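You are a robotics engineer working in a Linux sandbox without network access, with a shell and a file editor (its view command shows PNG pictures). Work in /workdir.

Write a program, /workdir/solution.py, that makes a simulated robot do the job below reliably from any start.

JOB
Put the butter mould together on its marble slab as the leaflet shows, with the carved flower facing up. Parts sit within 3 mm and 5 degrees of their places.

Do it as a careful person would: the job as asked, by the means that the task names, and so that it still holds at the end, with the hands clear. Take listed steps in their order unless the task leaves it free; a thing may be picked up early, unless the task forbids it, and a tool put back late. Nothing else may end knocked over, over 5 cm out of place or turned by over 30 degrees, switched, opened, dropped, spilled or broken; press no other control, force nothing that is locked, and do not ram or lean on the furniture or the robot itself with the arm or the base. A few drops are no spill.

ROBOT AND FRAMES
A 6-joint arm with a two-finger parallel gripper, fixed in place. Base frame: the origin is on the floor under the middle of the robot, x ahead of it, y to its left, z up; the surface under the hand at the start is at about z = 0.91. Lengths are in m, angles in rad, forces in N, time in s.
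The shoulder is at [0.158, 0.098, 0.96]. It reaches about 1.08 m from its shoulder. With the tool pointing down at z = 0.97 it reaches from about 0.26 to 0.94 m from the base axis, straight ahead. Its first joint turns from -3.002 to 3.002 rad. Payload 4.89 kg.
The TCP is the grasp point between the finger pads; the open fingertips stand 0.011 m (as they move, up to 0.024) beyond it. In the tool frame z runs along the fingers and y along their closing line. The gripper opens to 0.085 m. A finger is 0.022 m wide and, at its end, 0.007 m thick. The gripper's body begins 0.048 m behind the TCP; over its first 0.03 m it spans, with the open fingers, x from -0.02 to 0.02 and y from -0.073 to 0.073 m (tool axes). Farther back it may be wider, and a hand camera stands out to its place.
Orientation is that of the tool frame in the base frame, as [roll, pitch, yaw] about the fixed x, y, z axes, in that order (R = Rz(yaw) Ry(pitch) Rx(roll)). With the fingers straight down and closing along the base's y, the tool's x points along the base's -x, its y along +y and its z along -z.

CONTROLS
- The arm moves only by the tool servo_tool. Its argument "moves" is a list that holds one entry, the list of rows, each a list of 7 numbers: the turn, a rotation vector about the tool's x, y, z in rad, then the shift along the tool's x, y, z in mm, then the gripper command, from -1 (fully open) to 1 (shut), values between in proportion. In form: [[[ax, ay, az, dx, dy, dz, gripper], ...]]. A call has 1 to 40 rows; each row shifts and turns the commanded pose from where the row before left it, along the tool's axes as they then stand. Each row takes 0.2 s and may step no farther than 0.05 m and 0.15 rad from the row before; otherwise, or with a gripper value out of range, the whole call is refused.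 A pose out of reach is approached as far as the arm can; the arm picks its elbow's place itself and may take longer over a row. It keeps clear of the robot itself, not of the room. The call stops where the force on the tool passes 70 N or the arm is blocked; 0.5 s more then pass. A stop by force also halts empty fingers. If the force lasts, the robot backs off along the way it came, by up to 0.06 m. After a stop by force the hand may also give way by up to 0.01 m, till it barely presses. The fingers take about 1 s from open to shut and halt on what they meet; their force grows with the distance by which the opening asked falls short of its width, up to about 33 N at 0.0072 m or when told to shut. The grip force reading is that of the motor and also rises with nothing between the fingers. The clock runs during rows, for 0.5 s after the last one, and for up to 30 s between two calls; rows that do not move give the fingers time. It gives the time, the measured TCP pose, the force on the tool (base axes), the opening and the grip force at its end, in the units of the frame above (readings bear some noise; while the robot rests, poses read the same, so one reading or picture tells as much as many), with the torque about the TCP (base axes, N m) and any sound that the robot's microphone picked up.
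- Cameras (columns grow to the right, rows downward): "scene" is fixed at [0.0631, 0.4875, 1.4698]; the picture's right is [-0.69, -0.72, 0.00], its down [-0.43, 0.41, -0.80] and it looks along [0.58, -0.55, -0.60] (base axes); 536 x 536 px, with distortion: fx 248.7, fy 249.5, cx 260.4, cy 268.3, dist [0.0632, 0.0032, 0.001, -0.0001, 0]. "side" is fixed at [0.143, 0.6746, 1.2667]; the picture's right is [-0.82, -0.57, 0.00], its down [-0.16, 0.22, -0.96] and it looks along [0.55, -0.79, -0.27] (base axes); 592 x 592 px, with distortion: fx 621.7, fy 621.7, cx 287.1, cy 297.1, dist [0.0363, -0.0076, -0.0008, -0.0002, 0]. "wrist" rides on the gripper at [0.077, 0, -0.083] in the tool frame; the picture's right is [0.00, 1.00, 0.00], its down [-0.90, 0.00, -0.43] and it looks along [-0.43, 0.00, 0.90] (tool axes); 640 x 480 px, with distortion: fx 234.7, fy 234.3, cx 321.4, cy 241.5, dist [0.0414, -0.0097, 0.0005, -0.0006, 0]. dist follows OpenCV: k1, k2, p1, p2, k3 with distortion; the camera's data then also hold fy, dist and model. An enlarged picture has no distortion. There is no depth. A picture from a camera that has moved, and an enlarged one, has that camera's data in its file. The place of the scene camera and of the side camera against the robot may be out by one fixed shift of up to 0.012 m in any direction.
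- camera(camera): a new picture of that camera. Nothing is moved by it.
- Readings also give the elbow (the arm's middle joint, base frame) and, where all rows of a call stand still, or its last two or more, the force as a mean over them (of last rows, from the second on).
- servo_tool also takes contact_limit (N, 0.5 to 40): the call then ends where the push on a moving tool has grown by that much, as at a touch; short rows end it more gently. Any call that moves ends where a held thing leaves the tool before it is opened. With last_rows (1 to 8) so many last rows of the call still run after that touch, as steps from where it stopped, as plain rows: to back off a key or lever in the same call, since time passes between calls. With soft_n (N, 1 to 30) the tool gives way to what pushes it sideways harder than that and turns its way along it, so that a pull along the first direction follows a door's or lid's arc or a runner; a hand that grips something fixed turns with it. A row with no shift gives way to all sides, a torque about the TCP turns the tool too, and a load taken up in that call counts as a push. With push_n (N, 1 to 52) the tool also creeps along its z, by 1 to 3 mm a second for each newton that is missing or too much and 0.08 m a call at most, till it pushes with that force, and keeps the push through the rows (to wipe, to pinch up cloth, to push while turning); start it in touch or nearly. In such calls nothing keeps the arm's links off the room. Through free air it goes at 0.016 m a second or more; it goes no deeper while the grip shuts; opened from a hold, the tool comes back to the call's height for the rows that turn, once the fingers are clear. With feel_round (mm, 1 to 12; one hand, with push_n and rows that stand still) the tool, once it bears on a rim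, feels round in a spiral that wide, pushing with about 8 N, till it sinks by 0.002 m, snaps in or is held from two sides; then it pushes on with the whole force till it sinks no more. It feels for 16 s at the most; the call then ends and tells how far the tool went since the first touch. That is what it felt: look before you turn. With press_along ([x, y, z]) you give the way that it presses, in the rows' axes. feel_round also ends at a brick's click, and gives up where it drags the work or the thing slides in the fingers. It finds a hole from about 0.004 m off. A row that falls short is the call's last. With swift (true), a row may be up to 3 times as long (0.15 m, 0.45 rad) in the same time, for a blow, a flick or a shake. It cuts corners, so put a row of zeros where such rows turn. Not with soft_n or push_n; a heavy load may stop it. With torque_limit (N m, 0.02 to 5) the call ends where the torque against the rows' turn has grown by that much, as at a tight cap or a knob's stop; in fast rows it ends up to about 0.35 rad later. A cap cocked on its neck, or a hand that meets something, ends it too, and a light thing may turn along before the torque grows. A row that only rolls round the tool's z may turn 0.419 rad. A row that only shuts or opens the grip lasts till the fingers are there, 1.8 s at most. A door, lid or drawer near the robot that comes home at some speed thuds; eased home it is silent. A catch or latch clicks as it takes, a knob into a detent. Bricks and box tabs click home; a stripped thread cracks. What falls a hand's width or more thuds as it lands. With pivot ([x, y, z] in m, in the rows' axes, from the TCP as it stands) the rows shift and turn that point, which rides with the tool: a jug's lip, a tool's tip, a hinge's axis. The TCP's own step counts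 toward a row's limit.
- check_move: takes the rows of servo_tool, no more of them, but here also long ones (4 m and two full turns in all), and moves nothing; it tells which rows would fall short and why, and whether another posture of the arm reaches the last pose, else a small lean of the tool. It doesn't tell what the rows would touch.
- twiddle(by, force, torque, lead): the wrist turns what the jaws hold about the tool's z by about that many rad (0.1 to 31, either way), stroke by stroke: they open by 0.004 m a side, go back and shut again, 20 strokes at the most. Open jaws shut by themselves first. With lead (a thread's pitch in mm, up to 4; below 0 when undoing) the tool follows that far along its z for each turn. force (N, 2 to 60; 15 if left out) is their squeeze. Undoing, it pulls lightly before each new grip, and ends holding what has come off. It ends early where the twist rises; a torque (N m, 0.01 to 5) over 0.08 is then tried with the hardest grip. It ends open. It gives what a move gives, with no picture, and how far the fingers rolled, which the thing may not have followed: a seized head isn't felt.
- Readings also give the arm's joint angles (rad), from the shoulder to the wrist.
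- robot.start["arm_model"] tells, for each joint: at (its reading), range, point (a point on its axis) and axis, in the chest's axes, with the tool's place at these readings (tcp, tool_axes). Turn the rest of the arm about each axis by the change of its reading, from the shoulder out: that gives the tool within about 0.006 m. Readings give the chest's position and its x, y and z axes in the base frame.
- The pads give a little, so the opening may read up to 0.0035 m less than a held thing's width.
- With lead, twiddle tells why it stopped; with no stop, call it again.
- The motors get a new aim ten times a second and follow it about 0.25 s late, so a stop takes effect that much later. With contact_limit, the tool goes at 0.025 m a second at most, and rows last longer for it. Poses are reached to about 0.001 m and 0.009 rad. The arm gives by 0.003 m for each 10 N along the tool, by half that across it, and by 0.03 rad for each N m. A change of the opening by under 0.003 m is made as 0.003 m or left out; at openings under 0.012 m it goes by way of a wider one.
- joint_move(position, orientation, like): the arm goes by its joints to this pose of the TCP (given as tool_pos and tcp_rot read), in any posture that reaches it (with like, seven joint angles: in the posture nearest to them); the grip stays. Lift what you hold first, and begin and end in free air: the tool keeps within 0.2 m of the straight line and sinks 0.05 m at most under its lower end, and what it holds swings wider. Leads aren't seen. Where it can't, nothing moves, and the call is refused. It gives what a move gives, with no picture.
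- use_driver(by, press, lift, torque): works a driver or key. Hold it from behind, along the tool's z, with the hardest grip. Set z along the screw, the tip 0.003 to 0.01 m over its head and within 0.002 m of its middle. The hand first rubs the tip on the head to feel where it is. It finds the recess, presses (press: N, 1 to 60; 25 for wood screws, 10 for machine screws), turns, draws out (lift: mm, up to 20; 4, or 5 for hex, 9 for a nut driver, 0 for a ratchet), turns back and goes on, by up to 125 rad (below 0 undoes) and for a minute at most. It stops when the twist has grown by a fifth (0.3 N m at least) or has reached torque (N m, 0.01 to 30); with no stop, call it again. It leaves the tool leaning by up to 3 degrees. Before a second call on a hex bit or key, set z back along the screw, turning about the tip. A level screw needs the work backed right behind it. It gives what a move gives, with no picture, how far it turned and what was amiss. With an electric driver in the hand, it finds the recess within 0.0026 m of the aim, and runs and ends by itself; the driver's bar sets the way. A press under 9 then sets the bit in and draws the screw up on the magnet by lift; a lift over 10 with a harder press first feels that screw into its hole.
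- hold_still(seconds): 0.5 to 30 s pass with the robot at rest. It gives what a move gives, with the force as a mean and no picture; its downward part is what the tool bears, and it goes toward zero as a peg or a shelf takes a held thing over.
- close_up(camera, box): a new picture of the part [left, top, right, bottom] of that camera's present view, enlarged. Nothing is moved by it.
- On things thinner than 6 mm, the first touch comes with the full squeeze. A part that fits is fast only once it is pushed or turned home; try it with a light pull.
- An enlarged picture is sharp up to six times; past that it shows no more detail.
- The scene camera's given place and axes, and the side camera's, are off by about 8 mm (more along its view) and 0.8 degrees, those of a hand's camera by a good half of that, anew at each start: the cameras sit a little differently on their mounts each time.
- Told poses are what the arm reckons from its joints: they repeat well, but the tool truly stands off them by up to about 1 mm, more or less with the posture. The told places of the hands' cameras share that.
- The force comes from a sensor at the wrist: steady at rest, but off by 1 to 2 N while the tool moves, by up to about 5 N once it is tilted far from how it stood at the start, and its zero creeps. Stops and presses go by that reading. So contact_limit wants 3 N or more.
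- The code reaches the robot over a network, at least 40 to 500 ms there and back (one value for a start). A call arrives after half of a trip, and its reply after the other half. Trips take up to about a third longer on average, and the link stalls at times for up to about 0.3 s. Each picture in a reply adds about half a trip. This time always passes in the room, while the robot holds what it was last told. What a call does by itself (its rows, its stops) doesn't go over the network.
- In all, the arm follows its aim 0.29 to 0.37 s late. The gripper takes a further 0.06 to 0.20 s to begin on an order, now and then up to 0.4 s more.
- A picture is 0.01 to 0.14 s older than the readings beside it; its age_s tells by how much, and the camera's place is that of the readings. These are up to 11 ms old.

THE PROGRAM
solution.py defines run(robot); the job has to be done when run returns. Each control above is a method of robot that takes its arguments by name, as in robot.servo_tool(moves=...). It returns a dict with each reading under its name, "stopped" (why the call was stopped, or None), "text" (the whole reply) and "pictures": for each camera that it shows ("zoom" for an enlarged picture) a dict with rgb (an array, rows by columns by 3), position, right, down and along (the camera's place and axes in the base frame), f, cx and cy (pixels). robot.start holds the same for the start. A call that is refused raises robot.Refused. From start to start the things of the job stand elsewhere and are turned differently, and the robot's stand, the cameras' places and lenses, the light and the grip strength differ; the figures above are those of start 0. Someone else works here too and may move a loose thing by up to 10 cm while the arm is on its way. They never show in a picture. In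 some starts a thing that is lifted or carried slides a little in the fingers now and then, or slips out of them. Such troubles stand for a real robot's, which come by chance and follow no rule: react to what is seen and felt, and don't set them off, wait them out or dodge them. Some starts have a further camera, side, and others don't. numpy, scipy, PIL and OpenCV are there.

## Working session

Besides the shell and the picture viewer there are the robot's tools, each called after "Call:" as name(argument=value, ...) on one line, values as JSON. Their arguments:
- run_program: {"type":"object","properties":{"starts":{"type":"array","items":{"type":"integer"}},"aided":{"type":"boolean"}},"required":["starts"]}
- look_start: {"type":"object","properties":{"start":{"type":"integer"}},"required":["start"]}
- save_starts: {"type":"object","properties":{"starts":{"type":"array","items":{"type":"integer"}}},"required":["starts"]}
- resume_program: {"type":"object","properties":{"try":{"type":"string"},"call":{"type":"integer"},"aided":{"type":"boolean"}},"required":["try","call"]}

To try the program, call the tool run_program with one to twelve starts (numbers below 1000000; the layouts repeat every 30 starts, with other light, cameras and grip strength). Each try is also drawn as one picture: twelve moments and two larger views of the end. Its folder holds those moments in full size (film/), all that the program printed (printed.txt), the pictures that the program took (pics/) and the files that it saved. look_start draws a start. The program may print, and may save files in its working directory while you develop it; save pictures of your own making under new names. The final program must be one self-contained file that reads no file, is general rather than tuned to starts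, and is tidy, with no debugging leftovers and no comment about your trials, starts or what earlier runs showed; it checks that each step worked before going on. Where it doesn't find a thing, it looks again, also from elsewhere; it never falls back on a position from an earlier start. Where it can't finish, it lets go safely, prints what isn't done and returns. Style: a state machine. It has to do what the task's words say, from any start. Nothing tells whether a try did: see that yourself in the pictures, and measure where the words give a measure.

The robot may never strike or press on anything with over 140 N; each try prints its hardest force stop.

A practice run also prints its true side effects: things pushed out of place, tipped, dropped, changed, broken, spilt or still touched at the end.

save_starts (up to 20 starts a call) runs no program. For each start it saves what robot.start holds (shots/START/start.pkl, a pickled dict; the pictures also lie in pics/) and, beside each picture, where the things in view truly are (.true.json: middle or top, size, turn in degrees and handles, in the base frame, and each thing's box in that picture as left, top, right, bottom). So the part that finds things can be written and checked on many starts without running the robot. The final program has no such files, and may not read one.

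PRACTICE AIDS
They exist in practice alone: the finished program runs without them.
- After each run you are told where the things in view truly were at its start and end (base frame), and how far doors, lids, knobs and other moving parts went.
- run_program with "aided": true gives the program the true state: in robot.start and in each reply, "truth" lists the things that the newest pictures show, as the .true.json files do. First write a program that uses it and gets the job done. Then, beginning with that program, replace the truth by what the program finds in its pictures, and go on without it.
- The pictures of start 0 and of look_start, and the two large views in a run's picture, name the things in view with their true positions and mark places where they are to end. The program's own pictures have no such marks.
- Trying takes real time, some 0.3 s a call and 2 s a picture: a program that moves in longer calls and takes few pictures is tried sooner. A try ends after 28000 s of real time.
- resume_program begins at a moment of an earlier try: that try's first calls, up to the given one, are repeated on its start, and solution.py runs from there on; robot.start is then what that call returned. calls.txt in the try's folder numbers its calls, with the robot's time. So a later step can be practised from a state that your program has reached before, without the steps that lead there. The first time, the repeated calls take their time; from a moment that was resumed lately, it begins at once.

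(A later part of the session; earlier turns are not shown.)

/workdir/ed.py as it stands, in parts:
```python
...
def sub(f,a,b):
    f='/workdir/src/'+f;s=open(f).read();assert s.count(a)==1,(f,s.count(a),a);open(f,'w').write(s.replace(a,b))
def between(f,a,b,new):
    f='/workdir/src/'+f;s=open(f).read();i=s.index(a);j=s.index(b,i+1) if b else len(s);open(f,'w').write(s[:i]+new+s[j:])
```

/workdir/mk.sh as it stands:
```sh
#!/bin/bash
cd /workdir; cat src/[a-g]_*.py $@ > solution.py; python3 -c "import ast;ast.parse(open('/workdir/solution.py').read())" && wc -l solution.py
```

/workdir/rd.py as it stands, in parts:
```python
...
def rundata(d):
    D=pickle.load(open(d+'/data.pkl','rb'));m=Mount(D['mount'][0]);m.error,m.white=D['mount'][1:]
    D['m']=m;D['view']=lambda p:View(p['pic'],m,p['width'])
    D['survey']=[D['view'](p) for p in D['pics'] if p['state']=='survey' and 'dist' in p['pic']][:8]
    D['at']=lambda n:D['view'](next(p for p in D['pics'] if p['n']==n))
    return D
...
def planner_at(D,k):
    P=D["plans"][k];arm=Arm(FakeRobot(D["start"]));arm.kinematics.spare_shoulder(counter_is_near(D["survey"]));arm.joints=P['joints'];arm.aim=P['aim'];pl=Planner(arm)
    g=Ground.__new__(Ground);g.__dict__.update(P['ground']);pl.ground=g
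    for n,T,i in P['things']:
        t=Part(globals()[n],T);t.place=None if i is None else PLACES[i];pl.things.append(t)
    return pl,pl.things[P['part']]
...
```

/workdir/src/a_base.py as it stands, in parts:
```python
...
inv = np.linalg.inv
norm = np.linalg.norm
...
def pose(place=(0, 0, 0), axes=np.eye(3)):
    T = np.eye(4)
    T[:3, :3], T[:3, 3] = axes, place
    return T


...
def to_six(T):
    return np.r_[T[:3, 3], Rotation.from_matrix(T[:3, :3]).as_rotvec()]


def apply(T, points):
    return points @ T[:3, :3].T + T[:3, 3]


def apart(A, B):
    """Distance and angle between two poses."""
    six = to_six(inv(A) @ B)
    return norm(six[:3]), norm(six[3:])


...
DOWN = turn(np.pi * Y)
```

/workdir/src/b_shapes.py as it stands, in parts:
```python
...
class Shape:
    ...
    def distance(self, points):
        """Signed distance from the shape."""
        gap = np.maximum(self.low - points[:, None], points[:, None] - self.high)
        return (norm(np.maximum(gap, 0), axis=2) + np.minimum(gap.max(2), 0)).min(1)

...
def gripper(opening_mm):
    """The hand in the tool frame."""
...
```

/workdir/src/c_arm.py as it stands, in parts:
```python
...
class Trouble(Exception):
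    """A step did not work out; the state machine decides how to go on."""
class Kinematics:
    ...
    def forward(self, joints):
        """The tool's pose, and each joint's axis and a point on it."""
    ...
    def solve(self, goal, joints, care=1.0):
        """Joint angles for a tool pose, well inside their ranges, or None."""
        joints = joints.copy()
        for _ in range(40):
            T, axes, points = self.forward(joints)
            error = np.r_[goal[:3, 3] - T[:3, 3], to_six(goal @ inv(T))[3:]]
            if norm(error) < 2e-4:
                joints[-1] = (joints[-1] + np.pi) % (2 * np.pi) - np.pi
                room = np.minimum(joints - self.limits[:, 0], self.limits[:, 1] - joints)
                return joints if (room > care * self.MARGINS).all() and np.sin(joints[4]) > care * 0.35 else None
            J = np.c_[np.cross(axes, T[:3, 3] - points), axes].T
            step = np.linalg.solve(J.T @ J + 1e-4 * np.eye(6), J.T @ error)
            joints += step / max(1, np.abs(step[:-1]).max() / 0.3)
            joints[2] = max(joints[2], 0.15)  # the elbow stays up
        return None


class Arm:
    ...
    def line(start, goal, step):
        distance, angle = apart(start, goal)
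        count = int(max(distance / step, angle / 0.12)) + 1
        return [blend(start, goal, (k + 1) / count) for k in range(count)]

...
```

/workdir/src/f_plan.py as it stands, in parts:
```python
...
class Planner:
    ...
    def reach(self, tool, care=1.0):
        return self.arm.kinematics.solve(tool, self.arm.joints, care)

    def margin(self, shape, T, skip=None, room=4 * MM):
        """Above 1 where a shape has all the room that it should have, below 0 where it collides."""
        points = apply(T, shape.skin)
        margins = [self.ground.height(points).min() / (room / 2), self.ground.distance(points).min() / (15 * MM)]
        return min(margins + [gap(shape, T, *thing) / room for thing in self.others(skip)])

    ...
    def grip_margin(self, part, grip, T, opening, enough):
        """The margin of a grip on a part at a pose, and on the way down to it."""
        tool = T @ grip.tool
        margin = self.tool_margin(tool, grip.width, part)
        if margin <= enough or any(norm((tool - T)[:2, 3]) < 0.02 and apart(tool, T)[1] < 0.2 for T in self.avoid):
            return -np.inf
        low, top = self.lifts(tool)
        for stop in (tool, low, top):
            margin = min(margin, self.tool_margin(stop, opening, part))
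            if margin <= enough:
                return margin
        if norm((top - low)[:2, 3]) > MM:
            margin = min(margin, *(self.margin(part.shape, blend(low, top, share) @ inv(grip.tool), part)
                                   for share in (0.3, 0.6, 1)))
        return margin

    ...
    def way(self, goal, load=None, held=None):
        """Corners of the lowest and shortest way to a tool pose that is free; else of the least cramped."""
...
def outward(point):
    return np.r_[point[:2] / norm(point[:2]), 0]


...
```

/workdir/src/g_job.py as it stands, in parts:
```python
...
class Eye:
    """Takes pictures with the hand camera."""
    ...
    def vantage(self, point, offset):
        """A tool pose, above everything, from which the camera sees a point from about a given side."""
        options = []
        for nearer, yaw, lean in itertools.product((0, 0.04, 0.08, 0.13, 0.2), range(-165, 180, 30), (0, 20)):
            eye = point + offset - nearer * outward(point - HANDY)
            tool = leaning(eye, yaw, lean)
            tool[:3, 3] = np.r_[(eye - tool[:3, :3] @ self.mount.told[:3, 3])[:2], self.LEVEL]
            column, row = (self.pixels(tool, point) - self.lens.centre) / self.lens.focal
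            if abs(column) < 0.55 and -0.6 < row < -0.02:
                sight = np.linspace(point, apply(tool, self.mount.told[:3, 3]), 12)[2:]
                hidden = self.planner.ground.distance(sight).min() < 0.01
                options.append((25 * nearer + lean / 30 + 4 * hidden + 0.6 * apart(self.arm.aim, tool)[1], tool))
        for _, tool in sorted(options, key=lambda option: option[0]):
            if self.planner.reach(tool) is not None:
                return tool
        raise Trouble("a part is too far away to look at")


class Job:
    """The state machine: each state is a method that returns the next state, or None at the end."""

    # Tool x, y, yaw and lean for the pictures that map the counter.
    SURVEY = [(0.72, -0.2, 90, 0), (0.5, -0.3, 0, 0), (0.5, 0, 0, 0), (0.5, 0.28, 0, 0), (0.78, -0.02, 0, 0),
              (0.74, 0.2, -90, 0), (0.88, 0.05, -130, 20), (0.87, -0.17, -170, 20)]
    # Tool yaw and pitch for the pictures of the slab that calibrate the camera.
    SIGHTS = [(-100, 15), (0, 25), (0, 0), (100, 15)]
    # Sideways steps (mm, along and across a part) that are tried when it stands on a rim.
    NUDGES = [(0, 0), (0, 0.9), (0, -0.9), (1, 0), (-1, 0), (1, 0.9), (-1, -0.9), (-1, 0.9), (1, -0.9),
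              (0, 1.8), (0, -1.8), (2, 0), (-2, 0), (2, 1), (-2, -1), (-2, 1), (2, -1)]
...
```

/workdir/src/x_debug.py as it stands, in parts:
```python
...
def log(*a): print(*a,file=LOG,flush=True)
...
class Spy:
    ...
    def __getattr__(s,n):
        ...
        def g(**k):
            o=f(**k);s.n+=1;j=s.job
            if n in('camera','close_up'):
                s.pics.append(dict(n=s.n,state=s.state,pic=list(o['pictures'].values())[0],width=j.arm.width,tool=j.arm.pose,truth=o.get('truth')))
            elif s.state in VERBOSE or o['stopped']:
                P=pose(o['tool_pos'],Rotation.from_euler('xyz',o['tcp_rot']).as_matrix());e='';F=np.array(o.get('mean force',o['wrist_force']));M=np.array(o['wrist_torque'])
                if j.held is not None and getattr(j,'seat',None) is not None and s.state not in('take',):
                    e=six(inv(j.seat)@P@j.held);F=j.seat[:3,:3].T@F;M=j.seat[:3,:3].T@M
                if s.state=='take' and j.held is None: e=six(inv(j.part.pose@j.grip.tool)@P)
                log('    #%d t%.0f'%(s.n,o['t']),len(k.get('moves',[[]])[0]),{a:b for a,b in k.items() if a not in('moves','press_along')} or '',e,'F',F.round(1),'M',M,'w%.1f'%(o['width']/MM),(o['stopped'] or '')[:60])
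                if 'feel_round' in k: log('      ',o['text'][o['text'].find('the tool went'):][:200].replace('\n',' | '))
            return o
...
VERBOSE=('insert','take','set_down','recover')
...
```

```bash
cd /workdir && ls runs/019_start22 | head -20; grep -n "TROUBLE" -B6 -A3 runs/019_start22/log.txt | cut -c1-220 | head -90; sed -n 215,226p runs/019_start22/calls.txt | cut -c1-300
```

```text
calls.txt
data.pkl
film
film.png
fit_030_BLOCK.jpg
fit_033_BLOCK.jpg
fit_035_BLOCK.jpg
fit_041_BLOCK.jpg
fit_042_SLAB.jpg
fit_044_BLOCK.jpg
fit_045_SLAB.jpg
fit_053_BLOCK.jpg
fit_053_SLAB.jpg
fit_057_LONG_WALL.jpg
fit_059_LONG_WALL.jpg
fit_061_LONG_WALL.jpg
fit_067_LONG_WALL.jpg
fit_068_SLAB.jpg
fit_070_LONG_WALL.jpg
fit_071_SLAB.jpg
71-    #88 t230 10 {'contact_limit': 5} [-1.    0.18 -0.2  -0.1  -0.07 -0.12] F [-1.2 -0.8  0.2] M [ 0.12 -0.18  0.01] w28.4 
72-    #89 t232 5  [-0.9   0.17 -0.3  -0.1  -0.07 -0.12] F [-1.1 -0.8  0.4] M [ 0.09 -0.16  0.02] w12.0 
73-    #90 t234 5   F [-0.5 -0.2 -0.7] M [ 0.02 -0.05 -0.02] w12.0 
74-    #91 t236 5   F [-0.7 -0.4 -1.5] M [ 0.03 -0.09 -0.01] w12.0 
75-carry #91 t236 LONG_WALL
76-    #92 t238 25  [ 283.1  -107.88   71.7     0.23    0.3   160.29] F [-0.9  0.3 -0. ] M [-0.04 -0.1  -0.01] w0.0 stopped in row 8: the held thing left the tool; the commande
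77:  TROUBLE the part has slipped out of the fingers
78-recover #92 t238 LONG_WALL
79-    #93 t240 3   F [-0.6  0.1 -0.3] M [ 0.   -0.06  0.  ] w28.0 
80-survey #93 t240 LONG_WALL
--
174-   grip [ 12.25 -45.    32.72  46.59   0.   173.87] 28 -> collar
175-take #196 t493 COLLAR
176-    #197 t504 39  [-35.88   1.12 -71.31   0.39   0.2   -0.19] F [ 0.2 -0.2  1.3] M [ 0.03 -0.02 -0.01] w28.0 
177-    fit #198 COLLAR 0.93 [-0.17 -0.73 -0.4  -0.12  0.08 -0.01]
178-    #199 t508 13 {'contact_limit': 5} [-11.54  -0.06 -22.7    0.07   0.27  -0.05] F [ 0.2 -0.2  1.6] M [ 0.03 -0.04  0.  ] w28.0 
179-    fit #200 COLLAR 0.08 [-0.13  0.2   0.03  0.01  0.03 -0.14]
180:  TROUBLE the part is no longer where it was seen
181-recover #200 t508 COLLAR
182-    #201 t509 3   F [ 0.  -0.2  1.5] M [ 0.01 -0.06  0.01] w28.0 
183-survey #201 t509 COLLAR
184-   found [('SLAB', [410.0, -65.0, 928.0], [0.0, 0.0, 1.0]), ('COLLAR', [338.0, 217.0, 918.0], [0.0, 0.0, 1.0]), ('PRESSER', [561.0, 360.0, 962.0], [0.0, 0.0, 1.0])]
185-choose #218 t547 
186-inspect #218 t547 COLLAR
187:  TROUBLE the arm was stopped on its way
188-recover #222 t575 COLLAR
189-    #223 t576 3   F [-0.5 -0.6 -0.2] M [ 0.11 -0.11 -0.02] w85.3 
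190-survey #223 t576 COLLAR
191-   found [('SLAB', [410.0, -65.0, 928.0], [0.0, 0.0, 1.0]), ('COLLAR', [338.0, 217.0, 918.0], [0.0, 0.0, 1.0]), ('PRESSER', [561.0, 360.0, 962.0], [0.0, 0.0, 1.0])]
192-choose #241 t610 
193-inspect #241 t610 COLLAR
194:  TROUBLE the arm was stopped on its way
195-recover #245 t639 COLLAR
196-    #246 t640 3   F [-0.5 -0.3 -0.4] M [ 0.04 -0.09 -0.01] w85.3 
197-survey #246 t640 COLLAR
215 544.2 s servo_tool
216 544.3 s camera
217 547.4 s servo_tool
218 547.5 s camera
219 560.0 s servo_tool
220 560.2 s close_up
221 569.2 s servo_tool
222 574.8 s servo_tool
223 576.1 s servo_tool
224 577.3 s servo_tool
225 578.5 s servo_tool
226 583.9 s servo_tool
```

```bash
cd /workdir && cat rd.py summ.py ed.py dev.py | cut -c1-220
```

```text
from dev import *
import json
def rundata(d):
    D=pickle.load(open(d+'/data.pkl','rb'));m=Mount(D['mount'][0]);m.error,m.white=D['mount'][1:]
    D['m']=m;D['view']=lambda p:View(p['pic'],m,p['width'])
    D['survey']=[D['view'](p) for p in D['pics'] if p['state']=='survey' and 'dist' in p['pic']][:8]
    D['at']=lambda n:D['view'](next(p for p in D['pics'] if p['n']==n))
    return D
def true_things(s):
    out={}
    for f in glob.glob(f'/workdir/shots/{s%30}/pics/*.true.json')+glob.glob(f'/workdir/shots/{s%30+30}/pics/*.true.json'):
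        for t in json.load(open(f))['things']: out[(t['name'],tuple(np.round(t['centre'],2)))]=t
    return list(out.values())
def find_all(views):
    things=[(SLAB,T) for T in search(SLAB,views,1,[])]
    for shape,c in ((COLLAR,1),(BLOCK,1),(PRESSER,1),(LONG_WALL,2),(SHORT_WALL,2)):
        things+=[(shape,T) for T in search(shape,views,c,things)]
    return things
def map_image(views,g,things,truth,level=COUNTER):
    tot=0;cnt=0
    for v in views:
        px=v.project(GRID+level*Z);seen=v.sample(v.free,px)
        tot=tot+v.sample(v.rgb,px)*seen[...,None];cnt=cnt+seen
    img=np.clip(tot/(cnt[...,None]+1e-3)*1.3,0,255).astype(np.uint8)
    img=cv2.resize(img,None,fx=2,fy=2)
    def cont(mask,col):
        cs,_=cv2.findContours(cv2.resize(mask.astype(np.uint8),None,fx=2,fy=2,interpolation=0),cv2.RETR_LIST,cv2.CHAIN_APPROX_NONE);cv2.drawContours(img,cs,-1,col,1)
    cont(g.room==0,(255,0,0));cont(g.level>COUNTER,(0,128,255));cont(g.bare,(255,255,0))
    P=lambda p:tuple(int(v) for v in ((p[:2]-GRID[0,0,:2])/CELL*2)[::-1])
    for s,T in things:
        for p in apply(T,s.points): cv2.circle(img,P(p),0,(0,255,0))
    for t in truth:
        if t['name'] in NAMES: continue
        R=turn(t['yaw']*DEG*Z)[:3,:3];c=np.array(t['centre']);h=np.array(t['size'])/2
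        cv2.polylines(img,[np.array([P(c+R@(h*k)) for k in([1,1,0],[1,-1,0],[-1,-1,0],[-1,1,0])])],True,(255,0,255),1)
    return img[::-1,::-1].copy()
class FakeRobot:
    def __init__(s,start): s.start=start
def planner_at(D,k):
    P=D["plans"][k];arm=Arm(FakeRobot(D["start"]));arm.kinematics.spare_shoulder(counter_is_near(D["survey"]));arm.joints=P['joints'];arm.aim=P['aim'];pl=Planner(arm)
    g=Ground.__new__(Ground);g.__dict__.update(P['ground']);pl.ground=g
    for n,T,i in P['things']:
        t=Part(globals()[n],T);t.place=None if i is None else PLACES[i];pl.things.append(t)
    return pl,pl.things[P['part']]
def why(pl,tool,opening,part):
    j=pl.reach(tool)
    if j is None: return 'reach'
    _,axes,points=pl.arm.kinematics.forward(j);corners=[*points[2:5],points[5]-.1*axes[5],points[5]]
    links=np.concatenate([np.linspace(a,b,6) for a,b in zip(corners,corners[1:])])
    G=gripper(round(opening/MM));p=apply(tool,G.skin)
    return 'q6 %.2f links tall %.0f hand tall %.0f floor %.0f things %s'%(j[5],pl.ground.distance(links).min()/MM-50,pl.ground.distance(p).min()/MM,pl.ground.height(p).min()/MM,[round(gap(G,tool,*t)/MM) for t in pl.other
import sys,glob,re
for d in sorted(glob.glob(f'/workdir/runs/{sys.argv[1]}_start*'),key=lambda d:int(d.split('start')[1])):
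    if sys.argv[2:] and d.split('start')[1] not in sys.argv[2:]: continue
    L=open(d+'/log.txt').read().split('\n');out=[];st=''
    for k,l in enumerate(L):
        if l and not l.startswith(' '):
            st=l.split()
            if st[0]=='insert':
                n=0;last=''
                for m in L[k+1:]:
                    if not m.startswith(' '): break
                    n+='contact_limit' in m and 'stopped' in m;last=m
                h=(re.findall(r'\[([^\]]*)\]',last) or ['0 0 99'])[0].split()[2]
                out.append(f"{st[-1][:2]}({n},{float(h):.0f})")
            if st[0]=='set_down': out.append('down')
        if 'SLID' in l: out.append('slid%.0f'%float(l.split('[')[1].split()[4]))
        if 'TROUBLE' in l: out.append(f'!{st[0]}{st[1]}:{l[10:45]}')
    print(d.split('_')[-1],' '.join(out),st[2] if len(st)>2 else '')
import re
def sub(f,a,b):
    f='/workdir/src/'+f;s=open(f).read();assert s.count(a)==1,(f,s.count(a),a);open(f,'w').write(s.replace(a,b))
def between(f,a,b,new):
    f='/workdir/src/'+f;s=open(f).read();i=s.index(a);j=s.index(b,i+1) if b else len(s);open(f,'w').write(s[:i]+new+s[j:])
import pickle,glob,time,sys
for _f in('a_base','b_shapes','c_arm','d_vision','e_find'):
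    try: _src=open(f'/workdir/src/{_f}.py').read()
    except FileNotFoundError: continue
    exec(compile(_src,_f,'exec'))
np.set_printoptions(precision=2,suppress=True,linewidth=200)
def draw(view,items,scale=1):
    img=cv2.resize(np.clip(view.rgb,0,255).astype(np.uint8),None,fx=scale,fy=scale,interpolation=cv2.INTER_CUBIC)
    for shape,T in items:
        ok=~shape.hides(shape.points+1e-4*(shape.faces_a+shape.faces_b),apply(inv(T),view.pose[:3,3]))
        for u in view.project(apply(T,shape.points[ok])):
            if np.abs(u).max()<5000: cv2.circle(img,tuple(np.round(((u+.5)*scale-.5)*16).astype(int)),8,(0,255,0),-1,cv2.LINE_AA,4)
    cs,_=cv2.findContours(cv2.resize(view.free,None,fx=scale,fy=scale),cv2.RETR_LIST,cv2.CHAIN_APPROX_NONE);cv2.drawContours(img,cs,-1,(255,0,255),1)
    return img
def save(name,ims,cols=3):
    ims=list(ims)
    while len(ims)%cols: ims.append(ims[0]*0)
    cv2.imwrite(f'/workdir/v/{name}.png',np.vstack([np.hstack(ims[k:k+cols]) for k in range(0,len(ims),cols)])[...,::-1])
def load(d):
    sh=pickle.load(open(d+'/shots.pkl','rb'))
    M=from_six(np.mean([to_six(inv(s['tool'])@camera_pose(s['pic'])) for s in sh],0))
    m=Mount(M);truth={}
    for s in sh:
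        for t in s['truth']: truth[(t['name'],tuple(t['centre']))]=t
    return m,sh,list(truth.values())
SETS=sorted(glob.glob('/workdir/runs/00[78]_start*'))
NAMES={'marble slab':SLAB,'carved flower block':BLOCK,'long mould wall':LONG_WALL,'short mould wall':SHORT_WALL,'mould collar':COLLAR,'butter presser':PRESSER}
def truth_poses(t):
    """candidate poses for a truth item"""
    s=NAMES[t['name']];out=[]
    yaw=t['yaw']*DEG+(np.pi/2 if s is SHORT_WALL else 0)
    if t['tilt']>45: Rs=[turn(yaw*Z)@turn(k*np.pi/2*X) for k in(1,-1)]+[turn((yaw+np.pi)*Z)@turn(k*np.pi/2*X) for k in(1,-1)]
    else: Rs=[turn(yaw*Z)]
    return s,[shift(t['centre'])@R@shift(-s.middle) for R in Rs]
def getset(d):
    m,sh,truth=load(d); m.error=pickle.load(open(d+'/X.pkl','rb'))
    m.balance([View(s['pic'],m,s['width']) for s in sh if s['name']=='survey'])
    return m,[View(s['pic'],m,s['width']) for s in sh if s['name']=='survey'],[t for t in truth if t['name'] in NAMES]

def match(shape,T,truth):
    c=apply(T,shape.middle)
    ts=[t for t in truth if NAMES[t['name']] is shape]
    if not ts: return None
    t=min(ts,key=lambda t:norm(c-t['centre']))
    yaw=t['yaw']*DEG+(np.pi/2 if shape is SHORT_WALL else 0)
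    dy=(np.degrees(np.arctan2(T[1,0],T[0,0])-yaw)+90)%180-90
    return (c-t['centre'])/MM,dy,np.degrees(np.arccos(T[2,2])),t['tilt']
LABEL={v:k for k,v in NAMES.items()}
for _f in('f_plan','g_job'): exec(compile(open(f'/workdir/src/{_f}.py').read(),_f,'exec'))
DATA=sorted(glob.glob('/workdir/runs/01[01]_start*'),key=lambda d:int(d.split('start')[1]))
def getdata(d):
    D=pickle.load(open(d+'/data.pkl','rb'));m=Mount(D['mount'][0]);m.error,m.white=D['mount'][1:]
    D['m']=m;D['things']=[(globals()[n],T) for n,T in D['things']];D['truth']=[t for t in D['truth'] if t['name'] in NAMES]
    D['view']=lambda k:View(D['shots'][k]['pic'],m,D['shots'][k]['width'])
    return D
def full_err(shape,T,truth):
    c=apply(T,shape.middle);t=min([t for t in truth if NAMES[t['name']] is shape],key=lambda t:norm(c-t['centre']))
    yaw=t['yaw']*DEG+(np.pi/2 if shape is SHORT_WALL else np.pi);per=360 if shape is LONG_WALL else 180
    return (c-t['centre'])/MM,(np.degrees(np.arctan2(T[1,0],T[0,0])-yaw)+per/2)%per-per/2,np.degrees(np.arccos(abs(T[2,2]) if shape is SHORT_WALL else T[2,2]))-t['tilt']
```

```bash
cd /workdir && cat > t30.py <<'E'
from rd import *
D=rundata('runs/019_start22')
for p in D['pics']:
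    if 216<=p['n']<=275 and p['state'] in('inspect',): print(p['n'],p['state'],to_six(p['tool']@inv(DOWN))*[1e3,1e3,1e3,57.3,57.3,57.3])
k=[i for i,P in enumerate(D['plans']) if P['n']>250][0]
pl,part=planner_at(D,k)
arm=pl.arm
tool=next(p for p in D['pics'] if p['n']==220)['tool']
arm.aim=arm.pose=tool;arm.joints=arm.kinematics.solve(tool,arm.joints)
eye=Eye.__new__(Eye);eye.arm,eye.planner,eye.mount=arm,pl,D['m'];eye.lens=D['survey'][0]
ac=outward(part.pose[:3,1])
print(part.middle,ac)
for s in (ac,-ac):
    g=eye.vantage(part.middle,.11*s);print('goal',to_six(g@inv(DOWN))*[1e3,1e3,1e3,57.3,57.3,57.3],pl.reach(g))
    w=pl.way(g);print(len(w))
    path=arm.path(w,.04);j=arm.joints
    for T in path[::4]:
        jj=arm.kinematics.solve(T,j,0);j=j if jj is None else jj
        print('   ',to_six(T@inv(DOWN))*[1e3,1e3,1e3,57.3,57.3,57.3],jj)
print(arm.kinematics.limits)
E
python3 t30.py
```

```text
220 inspect [ 313.9    98.8  1209.7     0.26   -0.1  -164.89]
243 inspect [ 314.1    99.7  1209.8    -0.      0.03 -165.23]
266 inspect [ 333.6    63.9  1209.6     0.09    0.16 -135.09]
268 inspect [ 233.8   260.   1209.6    -0.04    0.11 -135.09]
[0.34 0.22 0.92] [-0.45  0.89  0.  ]
goal [ 214.28  293.55 1210.     -0.     -0.   -165.01] [ 0.67 -0.42  1.72  1.3   1.57 -2.73]
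1
    [ 312.7   101.14 1209.7     0.25   -0.1  -160.57] [-0.13 -0.58  1.8   1.22  1.57  2.67]
    [ 306.67  112.94 1209.72    0.2    -0.12 -138.76] [-0.09 -0.58  1.8   1.22  1.57  2.33]
    [ 298.74  128.43 1209.75    0.15   -0.12 -110.13] [-0.02 -0.58  1.8   1.22  1.57  1.9 ]
    [ 289.2   147.08 1209.77    0.1    -0.12  -75.66] [ 0.06 -0.58  1.79  1.22  1.57  1.38]
    [ 278.45  168.1  1209.81    0.05   -0.12  -36.83] [ 0.15 -0.57  1.79  1.23  1.57  0.79]
    [ 267.    190.49 1209.84    0.01   -0.1     4.56] [ 0.25 -0.55  1.78  1.23  1.57  0.17]
    [ 255.4   213.16 1209.88   -0.01   -0.08   46.46] [ 0.35 -0.53  1.78  1.25  1.57 -0.46]
    [ 244.23  235.   1209.91   -0.02   -0.06   86.81] [ 0.44 -0.51  1.77  1.26  1.57 -1.07]
    [ 234.02  254.95 1209.94   -0.03   -0.04  123.67] [ 0.52 -0.48  1.75  1.27  1.57 -1.64]
    [ 225.25  272.1  1209.97   -0.02   -0.02  155.38] [ 0.59 -0.46  1.74  1.28  1.57 -2.12]
    [ 218.24  285.8  1209.99    0.01    0.01 -179.34] [ 0.64 -0.44  1.73  1.29  1.57 -2.51]
    [ 214.28  293.55 1210.     -0.     -0.   -165.01] [ 0.67 -0.42  1.72  1.3   1.57 -2.73]
goal [ 313.93   97.42 1210.     -0.     -0.   -165.01] [-0.15 -0.57  1.79  1.22  1.57  2.73]
1
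    [ 313.92   98.11 1209.85    0.13   -0.05 -164.95] [-0.15 -0.58  1.79  1.22  1.57  2.73]
[[-1.02  2.97]
 [-1.66  1.95]
 [ 0.03  2.86]
 [-1.15  4.76]
 [-2.97  2.97]
 [-3.05  3.05]]
```

```bash
cd /workdir && cat >> t30.py <<'E'
print(arm.kinematics.points,arm.kinematics.axes)
g=eye.vantage(part.middle,.11*ac)
path=arm.path([g],.04);j=arm.joints;n=0;prev=arm.aim
G=gripper(85)
for T in path:
    n+=len(arm.line(prev,T,.045));prev=T
    j=arm.kinematics.solve(T,j,0);_,ax,pt=arm.kinematics.forward(j)
    seg=np.linspace(pt[1],pt[2],20);P=apply(T,G.skin)
    print(n,(T[:3,3]*1e3).round(),j.round(2),'upper %.0f'%(norm(P[:,None]-seg,axis=2).min()*1e3),'axis %.0f'%(norm(P[:,:2]-pt[0,:2],axis=1).min()*1e3))
print(pt)
E
python3 t30.py | tail -72
```

```text
    [ 214.28  293.55 1210.     -0.     -0.   -165.01] [ 0.67 -0.42  1.72  1.3   1.57 -2.73]
goal [ 313.93   97.42 1210.     -0.     -0.   -165.01] [-0.15 -0.57  1.79  1.22  1.57  2.73]
1
    [ 313.92   98.11 1209.85    0.13   -0.05 -164.95] [-0.15 -0.58  1.79  1.22  1.57  2.73]
[[-1.02  2.97]
 [-1.66  1.95]
 [ 0.03  2.86]
 [-1.15  4.76]
 [-2.97  2.97]
 [-3.05  3.05]]
[[ 0.06  0.    0.  ]
 [ 0.06  0.14  0.  ]
 [-0.14  0.01  0.37]
 [ 0.19  0.01  0.17]
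 [ 0.19  0.14  0.17]
 [ 0.25  0.13  0.04]] [[ 0.    0.    1.  ]
 [-0.01  1.    0.  ]
 [-0.01  1.    0.  ]
 [ 0.01 -1.    0.  ]
 [-0.93 -0.01  0.37]
 [-0.37 -0.04 -0.93]]
1 [ 313.  101. 1210.] [-0.13 -0.58  1.8   1.22  1.57  2.67] upper 308 axis 217
2 [ 311.  104. 1210.] [-0.12 -0.58  1.8   1.22  1.57  2.6 ] upper 305 axis 217
3 [ 310.  107. 1210.] [-0.11 -0.58  1.8   1.22  1.57  2.52] upper 302 axis 215
4 [ 308.  110. 1210.] [-0.1  -0.58  1.8   1.22  1.57  2.43] upper 300 axis 214
5 [ 307.  113. 1210.] [-0.09 -0.58  1.8   1.22  1.57  2.34] upper 297 axis 214
6 [ 305.  116. 1210.] [-0.07 -0.58  1.8   1.22  1.57  2.24] upper 294 axis 214
8 [ 303.  120. 1210.] [-0.06 -0.58  1.8   1.22  1.57  2.13] upper 292 axis 215
10 [ 301.  124. 1210.] [-0.04 -0.58  1.8   1.22  1.57  2.02] upper 290 axis 217
12 [ 299.  128. 1210.] [-0.02 -0.58  1.8   1.22  1.57  1.9 ] upper 287 axis 211
14 [ 296.  133. 1210.] [-0.   -0.58  1.8   1.22  1.57  1.78] upper 286 axis 205
16 [ 294.  137. 1210.] [ 0.01 -0.58  1.8   1.22  1.57  1.65] upper 286 axis 200
18 [ 292.  142. 1210.] [ 0.04 -0.58  1.79  1.22  1.57  1.51] upper 286 axis 196
20 [ 289.  147. 1210.] [ 0.06 -0.58  1.79  1.22  1.57  1.38] upper 286 axis 195
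22 [ 287.  152. 1210.] [ 0.08 -0.57  1.79  1.22  1.57  1.24] upper 287 axis 195
24 [ 284.  157. 1210.] [ 0.1  -0.57  1.79  1.22  1.57  1.09] upper 289 axis 198
26 [ 281.  163. 1210.] [ 0.12 -0.57  1.79  1.22  1.57  0.94] upper 292 axis 198
28 [ 278.  168. 1210.] [ 0.15 -0.57  1.79  1.23  1.57  0.79] upper 296 axis 198
30 [ 276.  174. 1210.] [ 0.17 -0.56  1.79  1.23  1.57  0.64] upper 301 axis 201
32 [ 273.  179. 1210.] [ 0.2  -0.56  1.79  1.23  1.57  0.48] upper 307 axis 206
34 [ 270.  185. 1210.] [ 0.22 -0.56  1.79  1.23  1.57  0.33] upper 312 axis 211
36 [ 267.  190. 1210.] [ 0.25 -0.55  1.78  1.23  1.57  0.17] upper 308 axis 201
38 [ 264.  196. 1210.] [ 0.27 -0.55  1.78  1.24  1.57  0.01] upper 306 axis 193
40 [ 261.  202. 1210.] [ 0.3  -0.54  1.78  1.24  1.57 -0.15] upper 307 axis 189
42 [ 258.  208. 1210.] [ 0.32 -0.54  1.78  1.24  1.57 -0.31] upper 308 axis 188
44 [ 255.  213. 1210.] [ 0.35 -0.53  1.78  1.25  1.57 -0.46] upper 311 axis 191
46 [ 253.  219. 1210.] [ 0.37 -0.53  1.77  1.25  1.57 -0.62] upper 316 axis 192
48 [ 250.  224. 1210.] [ 0.4  -0.52  1.77  1.25  1.57 -0.77] upper 314 axis 196
50 [ 247.  230. 1210.] [ 0.42 -0.51  1.77  1.26  1.57 -0.92] upper 312 axis 204
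52 [ 244.  235. 1210.] [ 0.44 -0.51  1.77  1.26  1.57 -1.07] upper 310 axis 214
54 [ 242.  240. 1210.] [ 0.46 -0.5   1.76  1.26  1.57 -1.22] upper 309 axis 227
56 [ 239.  245. 1210.] [ 0.48 -0.49  1.76  1.27  1.57 -1.36] upper 309 axis 234
58 [ 236.  250. 1210.] [ 0.5  -0.49  1.76  1.27  1.57 -1.5 ] upper 309 axis 232
60 [ 234.  255. 1210.] [ 0.52 -0.48  1.75  1.27  1.57 -1.64] upper 311 axis 232
62 [ 232.  260. 1210.] [ 0.54 -0.47  1.75  1.28  1.57 -1.76] upper 312 axis 233
64 [ 229.  264. 1210.] [ 0.56 -0.47  1.75  1.28  1.57 -1.89] upper 314 axis 237
66 [ 227.  268. 1210.] [ 0.58 -0.46  1.74  1.28  1.57 -2.01] upper 317 axis 241
68 [ 225.  272. 1210.] [ 0.59 -0.46  1.74  1.28  1.57 -2.12] upper 320 axis 241
70 [ 223.  276. 1210.] [ 0.61 -0.45  1.74  1.29  1.57 -2.23] upper 324 axis 243
71 [ 222.  279. 1210.] [ 0.62 -0.45  1.74  1.29  1.57 -2.33] upper 328 axis 245
72 [ 220.  283. 1210.] [ 0.63 -0.44  1.73  1.29  1.57 -2.42] upper 333 axis 248
73 [ 218.  286. 1210.] [ 0.64 -0.44  1.73  1.29  1.57 -2.51] upper 337 axis 252
74 [ 217.  289. 1210.] [ 0.65 -0.43  1.73  1.3   1.57 -2.59] upper 341 axis 257
75 [ 215.  291. 1210.] [ 0.66 -0.43  1.73  1.3   1.57 -2.67] upper 345 axis 261
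76 [ 214.  294. 1210.] [ 0.67 -0.42  1.72  1.3   1.57 -2.73] upper 348 axis 266
77 [ 214.  294. 1210.] [ 0.67 -0.42  1.72  1.3   1.57 -2.73] upper 348 axis 266
[[ 0.06 -0.    0.96]
 [-0.03  0.11  0.96]
 [-0.08 -0.1   1.35]
 [ 0.21  0.13  1.45]
 [ 0.14  0.23  1.45]
 [ 0.21  0.29  1.35]]
```

```bash
cd /workdir && cp solution.py /tmp/sol_019.py && cat > solution.py <<'E'
def run(robot):
    print(robot.start["text"][:900])
E
```

```text
(no output)
```

Call:
resume_program(try="019_start22", call=222)

```text
start 22: the program ran to its end; ended at 575 s after 0 calls; force stops 0; side effects: none; picture: runs/020_start22/film.png
truly, at the start (base frame, m): marble slab middle [0.409, -0.065, 0.928], turned 25.0 degrees; long mould wall middle [0.652, -0.002, 0.943], turned -75.0 degrees; short mould wall middle [0.805, 0.11, 0.953], turned -90.0 degrees; long mould wall middle [0.79, 0.009, 0.953], turned -1.0 degrees; short mould wall middle [0.805, 0.05, 0.953], turned -90.0 degrees; carved flower block middle [0.479, 0.35, 0.929], turned -83.0 degrees; mould collar middle [0.411, 0.174, 0.924], turned 31.0 degrees; butter presser middle [0.56, 0.36, 0.962], turned -83.0 degrees; butter print board middle [0.531, 0.258, 0.915], turned -83.0 degrees
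truly, at the end (base frame, m): marble slab middle [0.409, -0.065, 0.928], turned 25.0 degrees; long mould wall middle [0.394, -0.034, 0.959], turned -155.0 degrees; short mould wall middle [0.359, -0.088, 0.959], turned -155.0 degrees; long mould wall middle [0.423, -0.096, 0.959], turned 25.0 degrees; short mould wall middle [0.459, -0.042, 0.959], turned 25.0 degrees; carved flower block middle [0.409, -0.065, 0.947], turned -155.0 degrees; mould collar middle [0.338, 0.216, 0.918], turned 27.0 degrees; butter presser middle [0.56, 0.36, 0.962], turned -83.0 degrees; butter print board middle [0.531, 0.258, 0.915], turned -83.0 degrees
truly, parts that move: spice carousel turntable turns from 0 (shut) to 360 (open) degrees: 0 at the start, 0 to 0 on the way, 0 at the end; toaster lever slides from 0 (shut) to 76 (open) mm: -0 at the start, -0 to -0 on the way, -0 at the end
t: 574.8
tool_pos: [0.231, 0.2623, 1.2097]
tcp_rot: [-3.142, 0.0, -0.791]
wrist_force: [-0.3, -0.7, -0.1]
wrist_torque: [0.1, -0.07, -0.01]
width: 0.0853
grip_force: 0.2
joint angles: [0.552, -0.469, 0.0, 1.749, 1.279, 1.571, -1.799]
elbow: [-0.1081, -0.0951, 1.3389]
out of reach, approached as far as the arm can: row 24 (row 24: the arm would meet the robot's body; short by 0.002 m and 0.07 rad)
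joints allow a turn about the tool's z of: [4.712, -1.222]
chest position: [-0.0001, -0.0001, 0.9599]
chest axes: [[1.0, 0.0, 0.0], [0.0, 1.0, 0.0], [0.0, 0.0, 1.0]]
```

View /workdir/runs/020_start22/film.png

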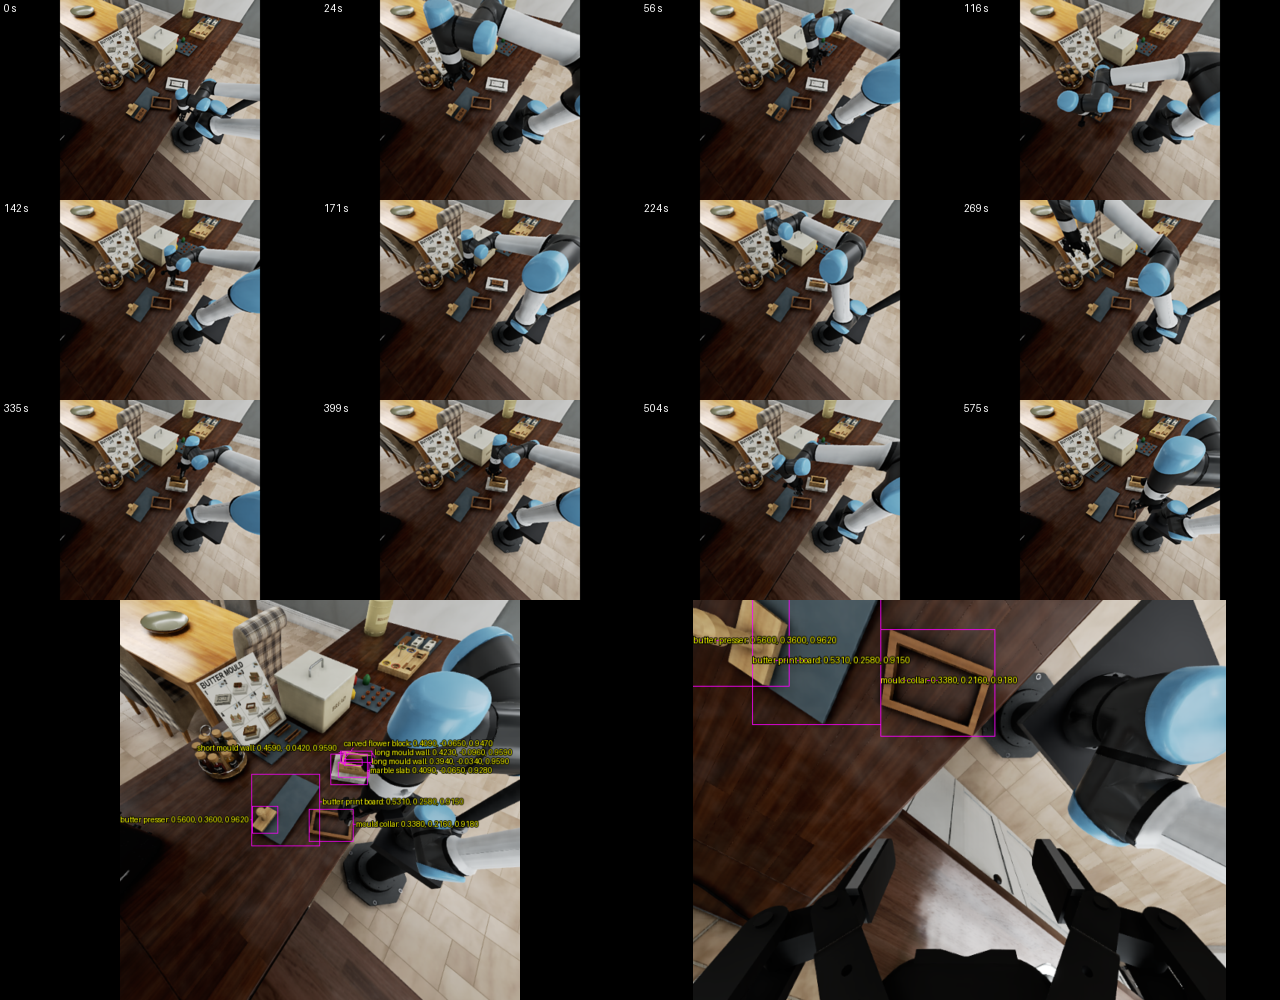

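```bash
cd /workdir && cp -r src src_old4 && python3 - <<'E'
from ed import *
sub('c_arm.py','''                return joints if (room > care * self.MARGINS).all() and np.sin(joints[4]) > care * 0.35 else None
''','''                by_post = points[2, :2].max() < 0.04 * care - 0.09  # the elbow, behind the robot on its right
                free = (room > care * self.MARGINS).all() and np.sin(joints[4]) > care * 0.35 and not by_post
                return joints if free else None
''')
sub('f_plan.py','''    def margin(self, shape''','''    def shuns(self, tool):
        return any(norm((tool - T)[:2, 3]) < 0.02 and apart(tool, T)[1] < 0.2 for T in self.avoid)

    def margin(self, shape''')
sub('f_plan.py','''        if margin <= enough or any(norm((tool - T)[:2, 3]) < 0.02 and apart(tool, T)[1] < 0.2 for T in self.avoid):''','''        if margin <= enough or self.shuns(tool):''')
between('g_job.py','''            if abs(column) < 0.55 and''','''

class Job''','''            in_view = abs(column) < 0.55 and -0.6 < row < -0.02
            joints = self.planner.reach(tool) if in_view and not self.planner.shuns(tool) else None
            if joints is not None:
                sight = np.linspace(point, apply(tool, self.mount.told[:3, 3]), 12)[2:]
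                hidden = self.planner.ground.distance(sight).min() < 0.01
                roll = abs(joints[-1] - self.arm.joints[-1])
                options.append((25 * nearer + lean / 30 + 4 * hidden + 0.6 * min(roll, np.pi) + 0.1 * roll, tool))
        if not options:
            raise Trouble("a part is too far away to look at")
        return min(options, key=lambda option: option[0])[1]
''')
sub('x_debug.py',"""            elif s.state in VERBOSE or o['stopped']:""","""            elif 'out of reach' in o['text']: log('    #%d REACH'%s.n,o['tool_pos'],o['joint angles'],o['text'][o['text'].find('out of reach'):][:200].split('\\n')[0])
            elif s.state in VERBOSE or o['stopped']:""")
E
./mk.sh src/x_debug.py; python3 t30.py 2>&1 | head -12
```

```text
1476 solution.py
220 inspect [ 313.9    98.8  1209.7     0.26   -0.1  -164.89]
243 inspect [ 314.1    99.7  1209.8    -0.      0.03 -165.23]
266 inspect [ 333.6    63.9  1209.6     0.09    0.16 -135.09]
268 inspect [ 233.8   260.   1209.6    -0.04    0.11 -135.09]
[0.34 0.22 0.92] [-0.45  0.89  0.  ]
goal [ 341.84  259.37 1210.      0.      0.    -45.  ] [ 0.39 -0.3   1.65  1.35  1.57  1.17]
1
    [ 314.73  103.57 1209.71    0.25   -0.1  -161.32] [-0.12 -0.57  1.79  1.23  1.57  2.69]
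    [ 319.83  132.88 1209.76    0.18   -0.09 -139.44] [-0.   -0.53  1.77  1.25  1.57  2.43]
    [ 326.93  173.66 1209.84    0.1    -0.07 -109.  ] [ 0.14 -0.46  1.74  1.29  1.57  2.04]
    [ 334.27  215.83 1209.92    0.04   -0.04  -77.51] [ 0.27 -0.38  1.7   1.32  1.57  1.63]
    [ 339.99  248.74 1209.98    0.01   -0.01  -52.94] [ 0.36 -0.32  1.66  1.34  1.57  1.28]
```

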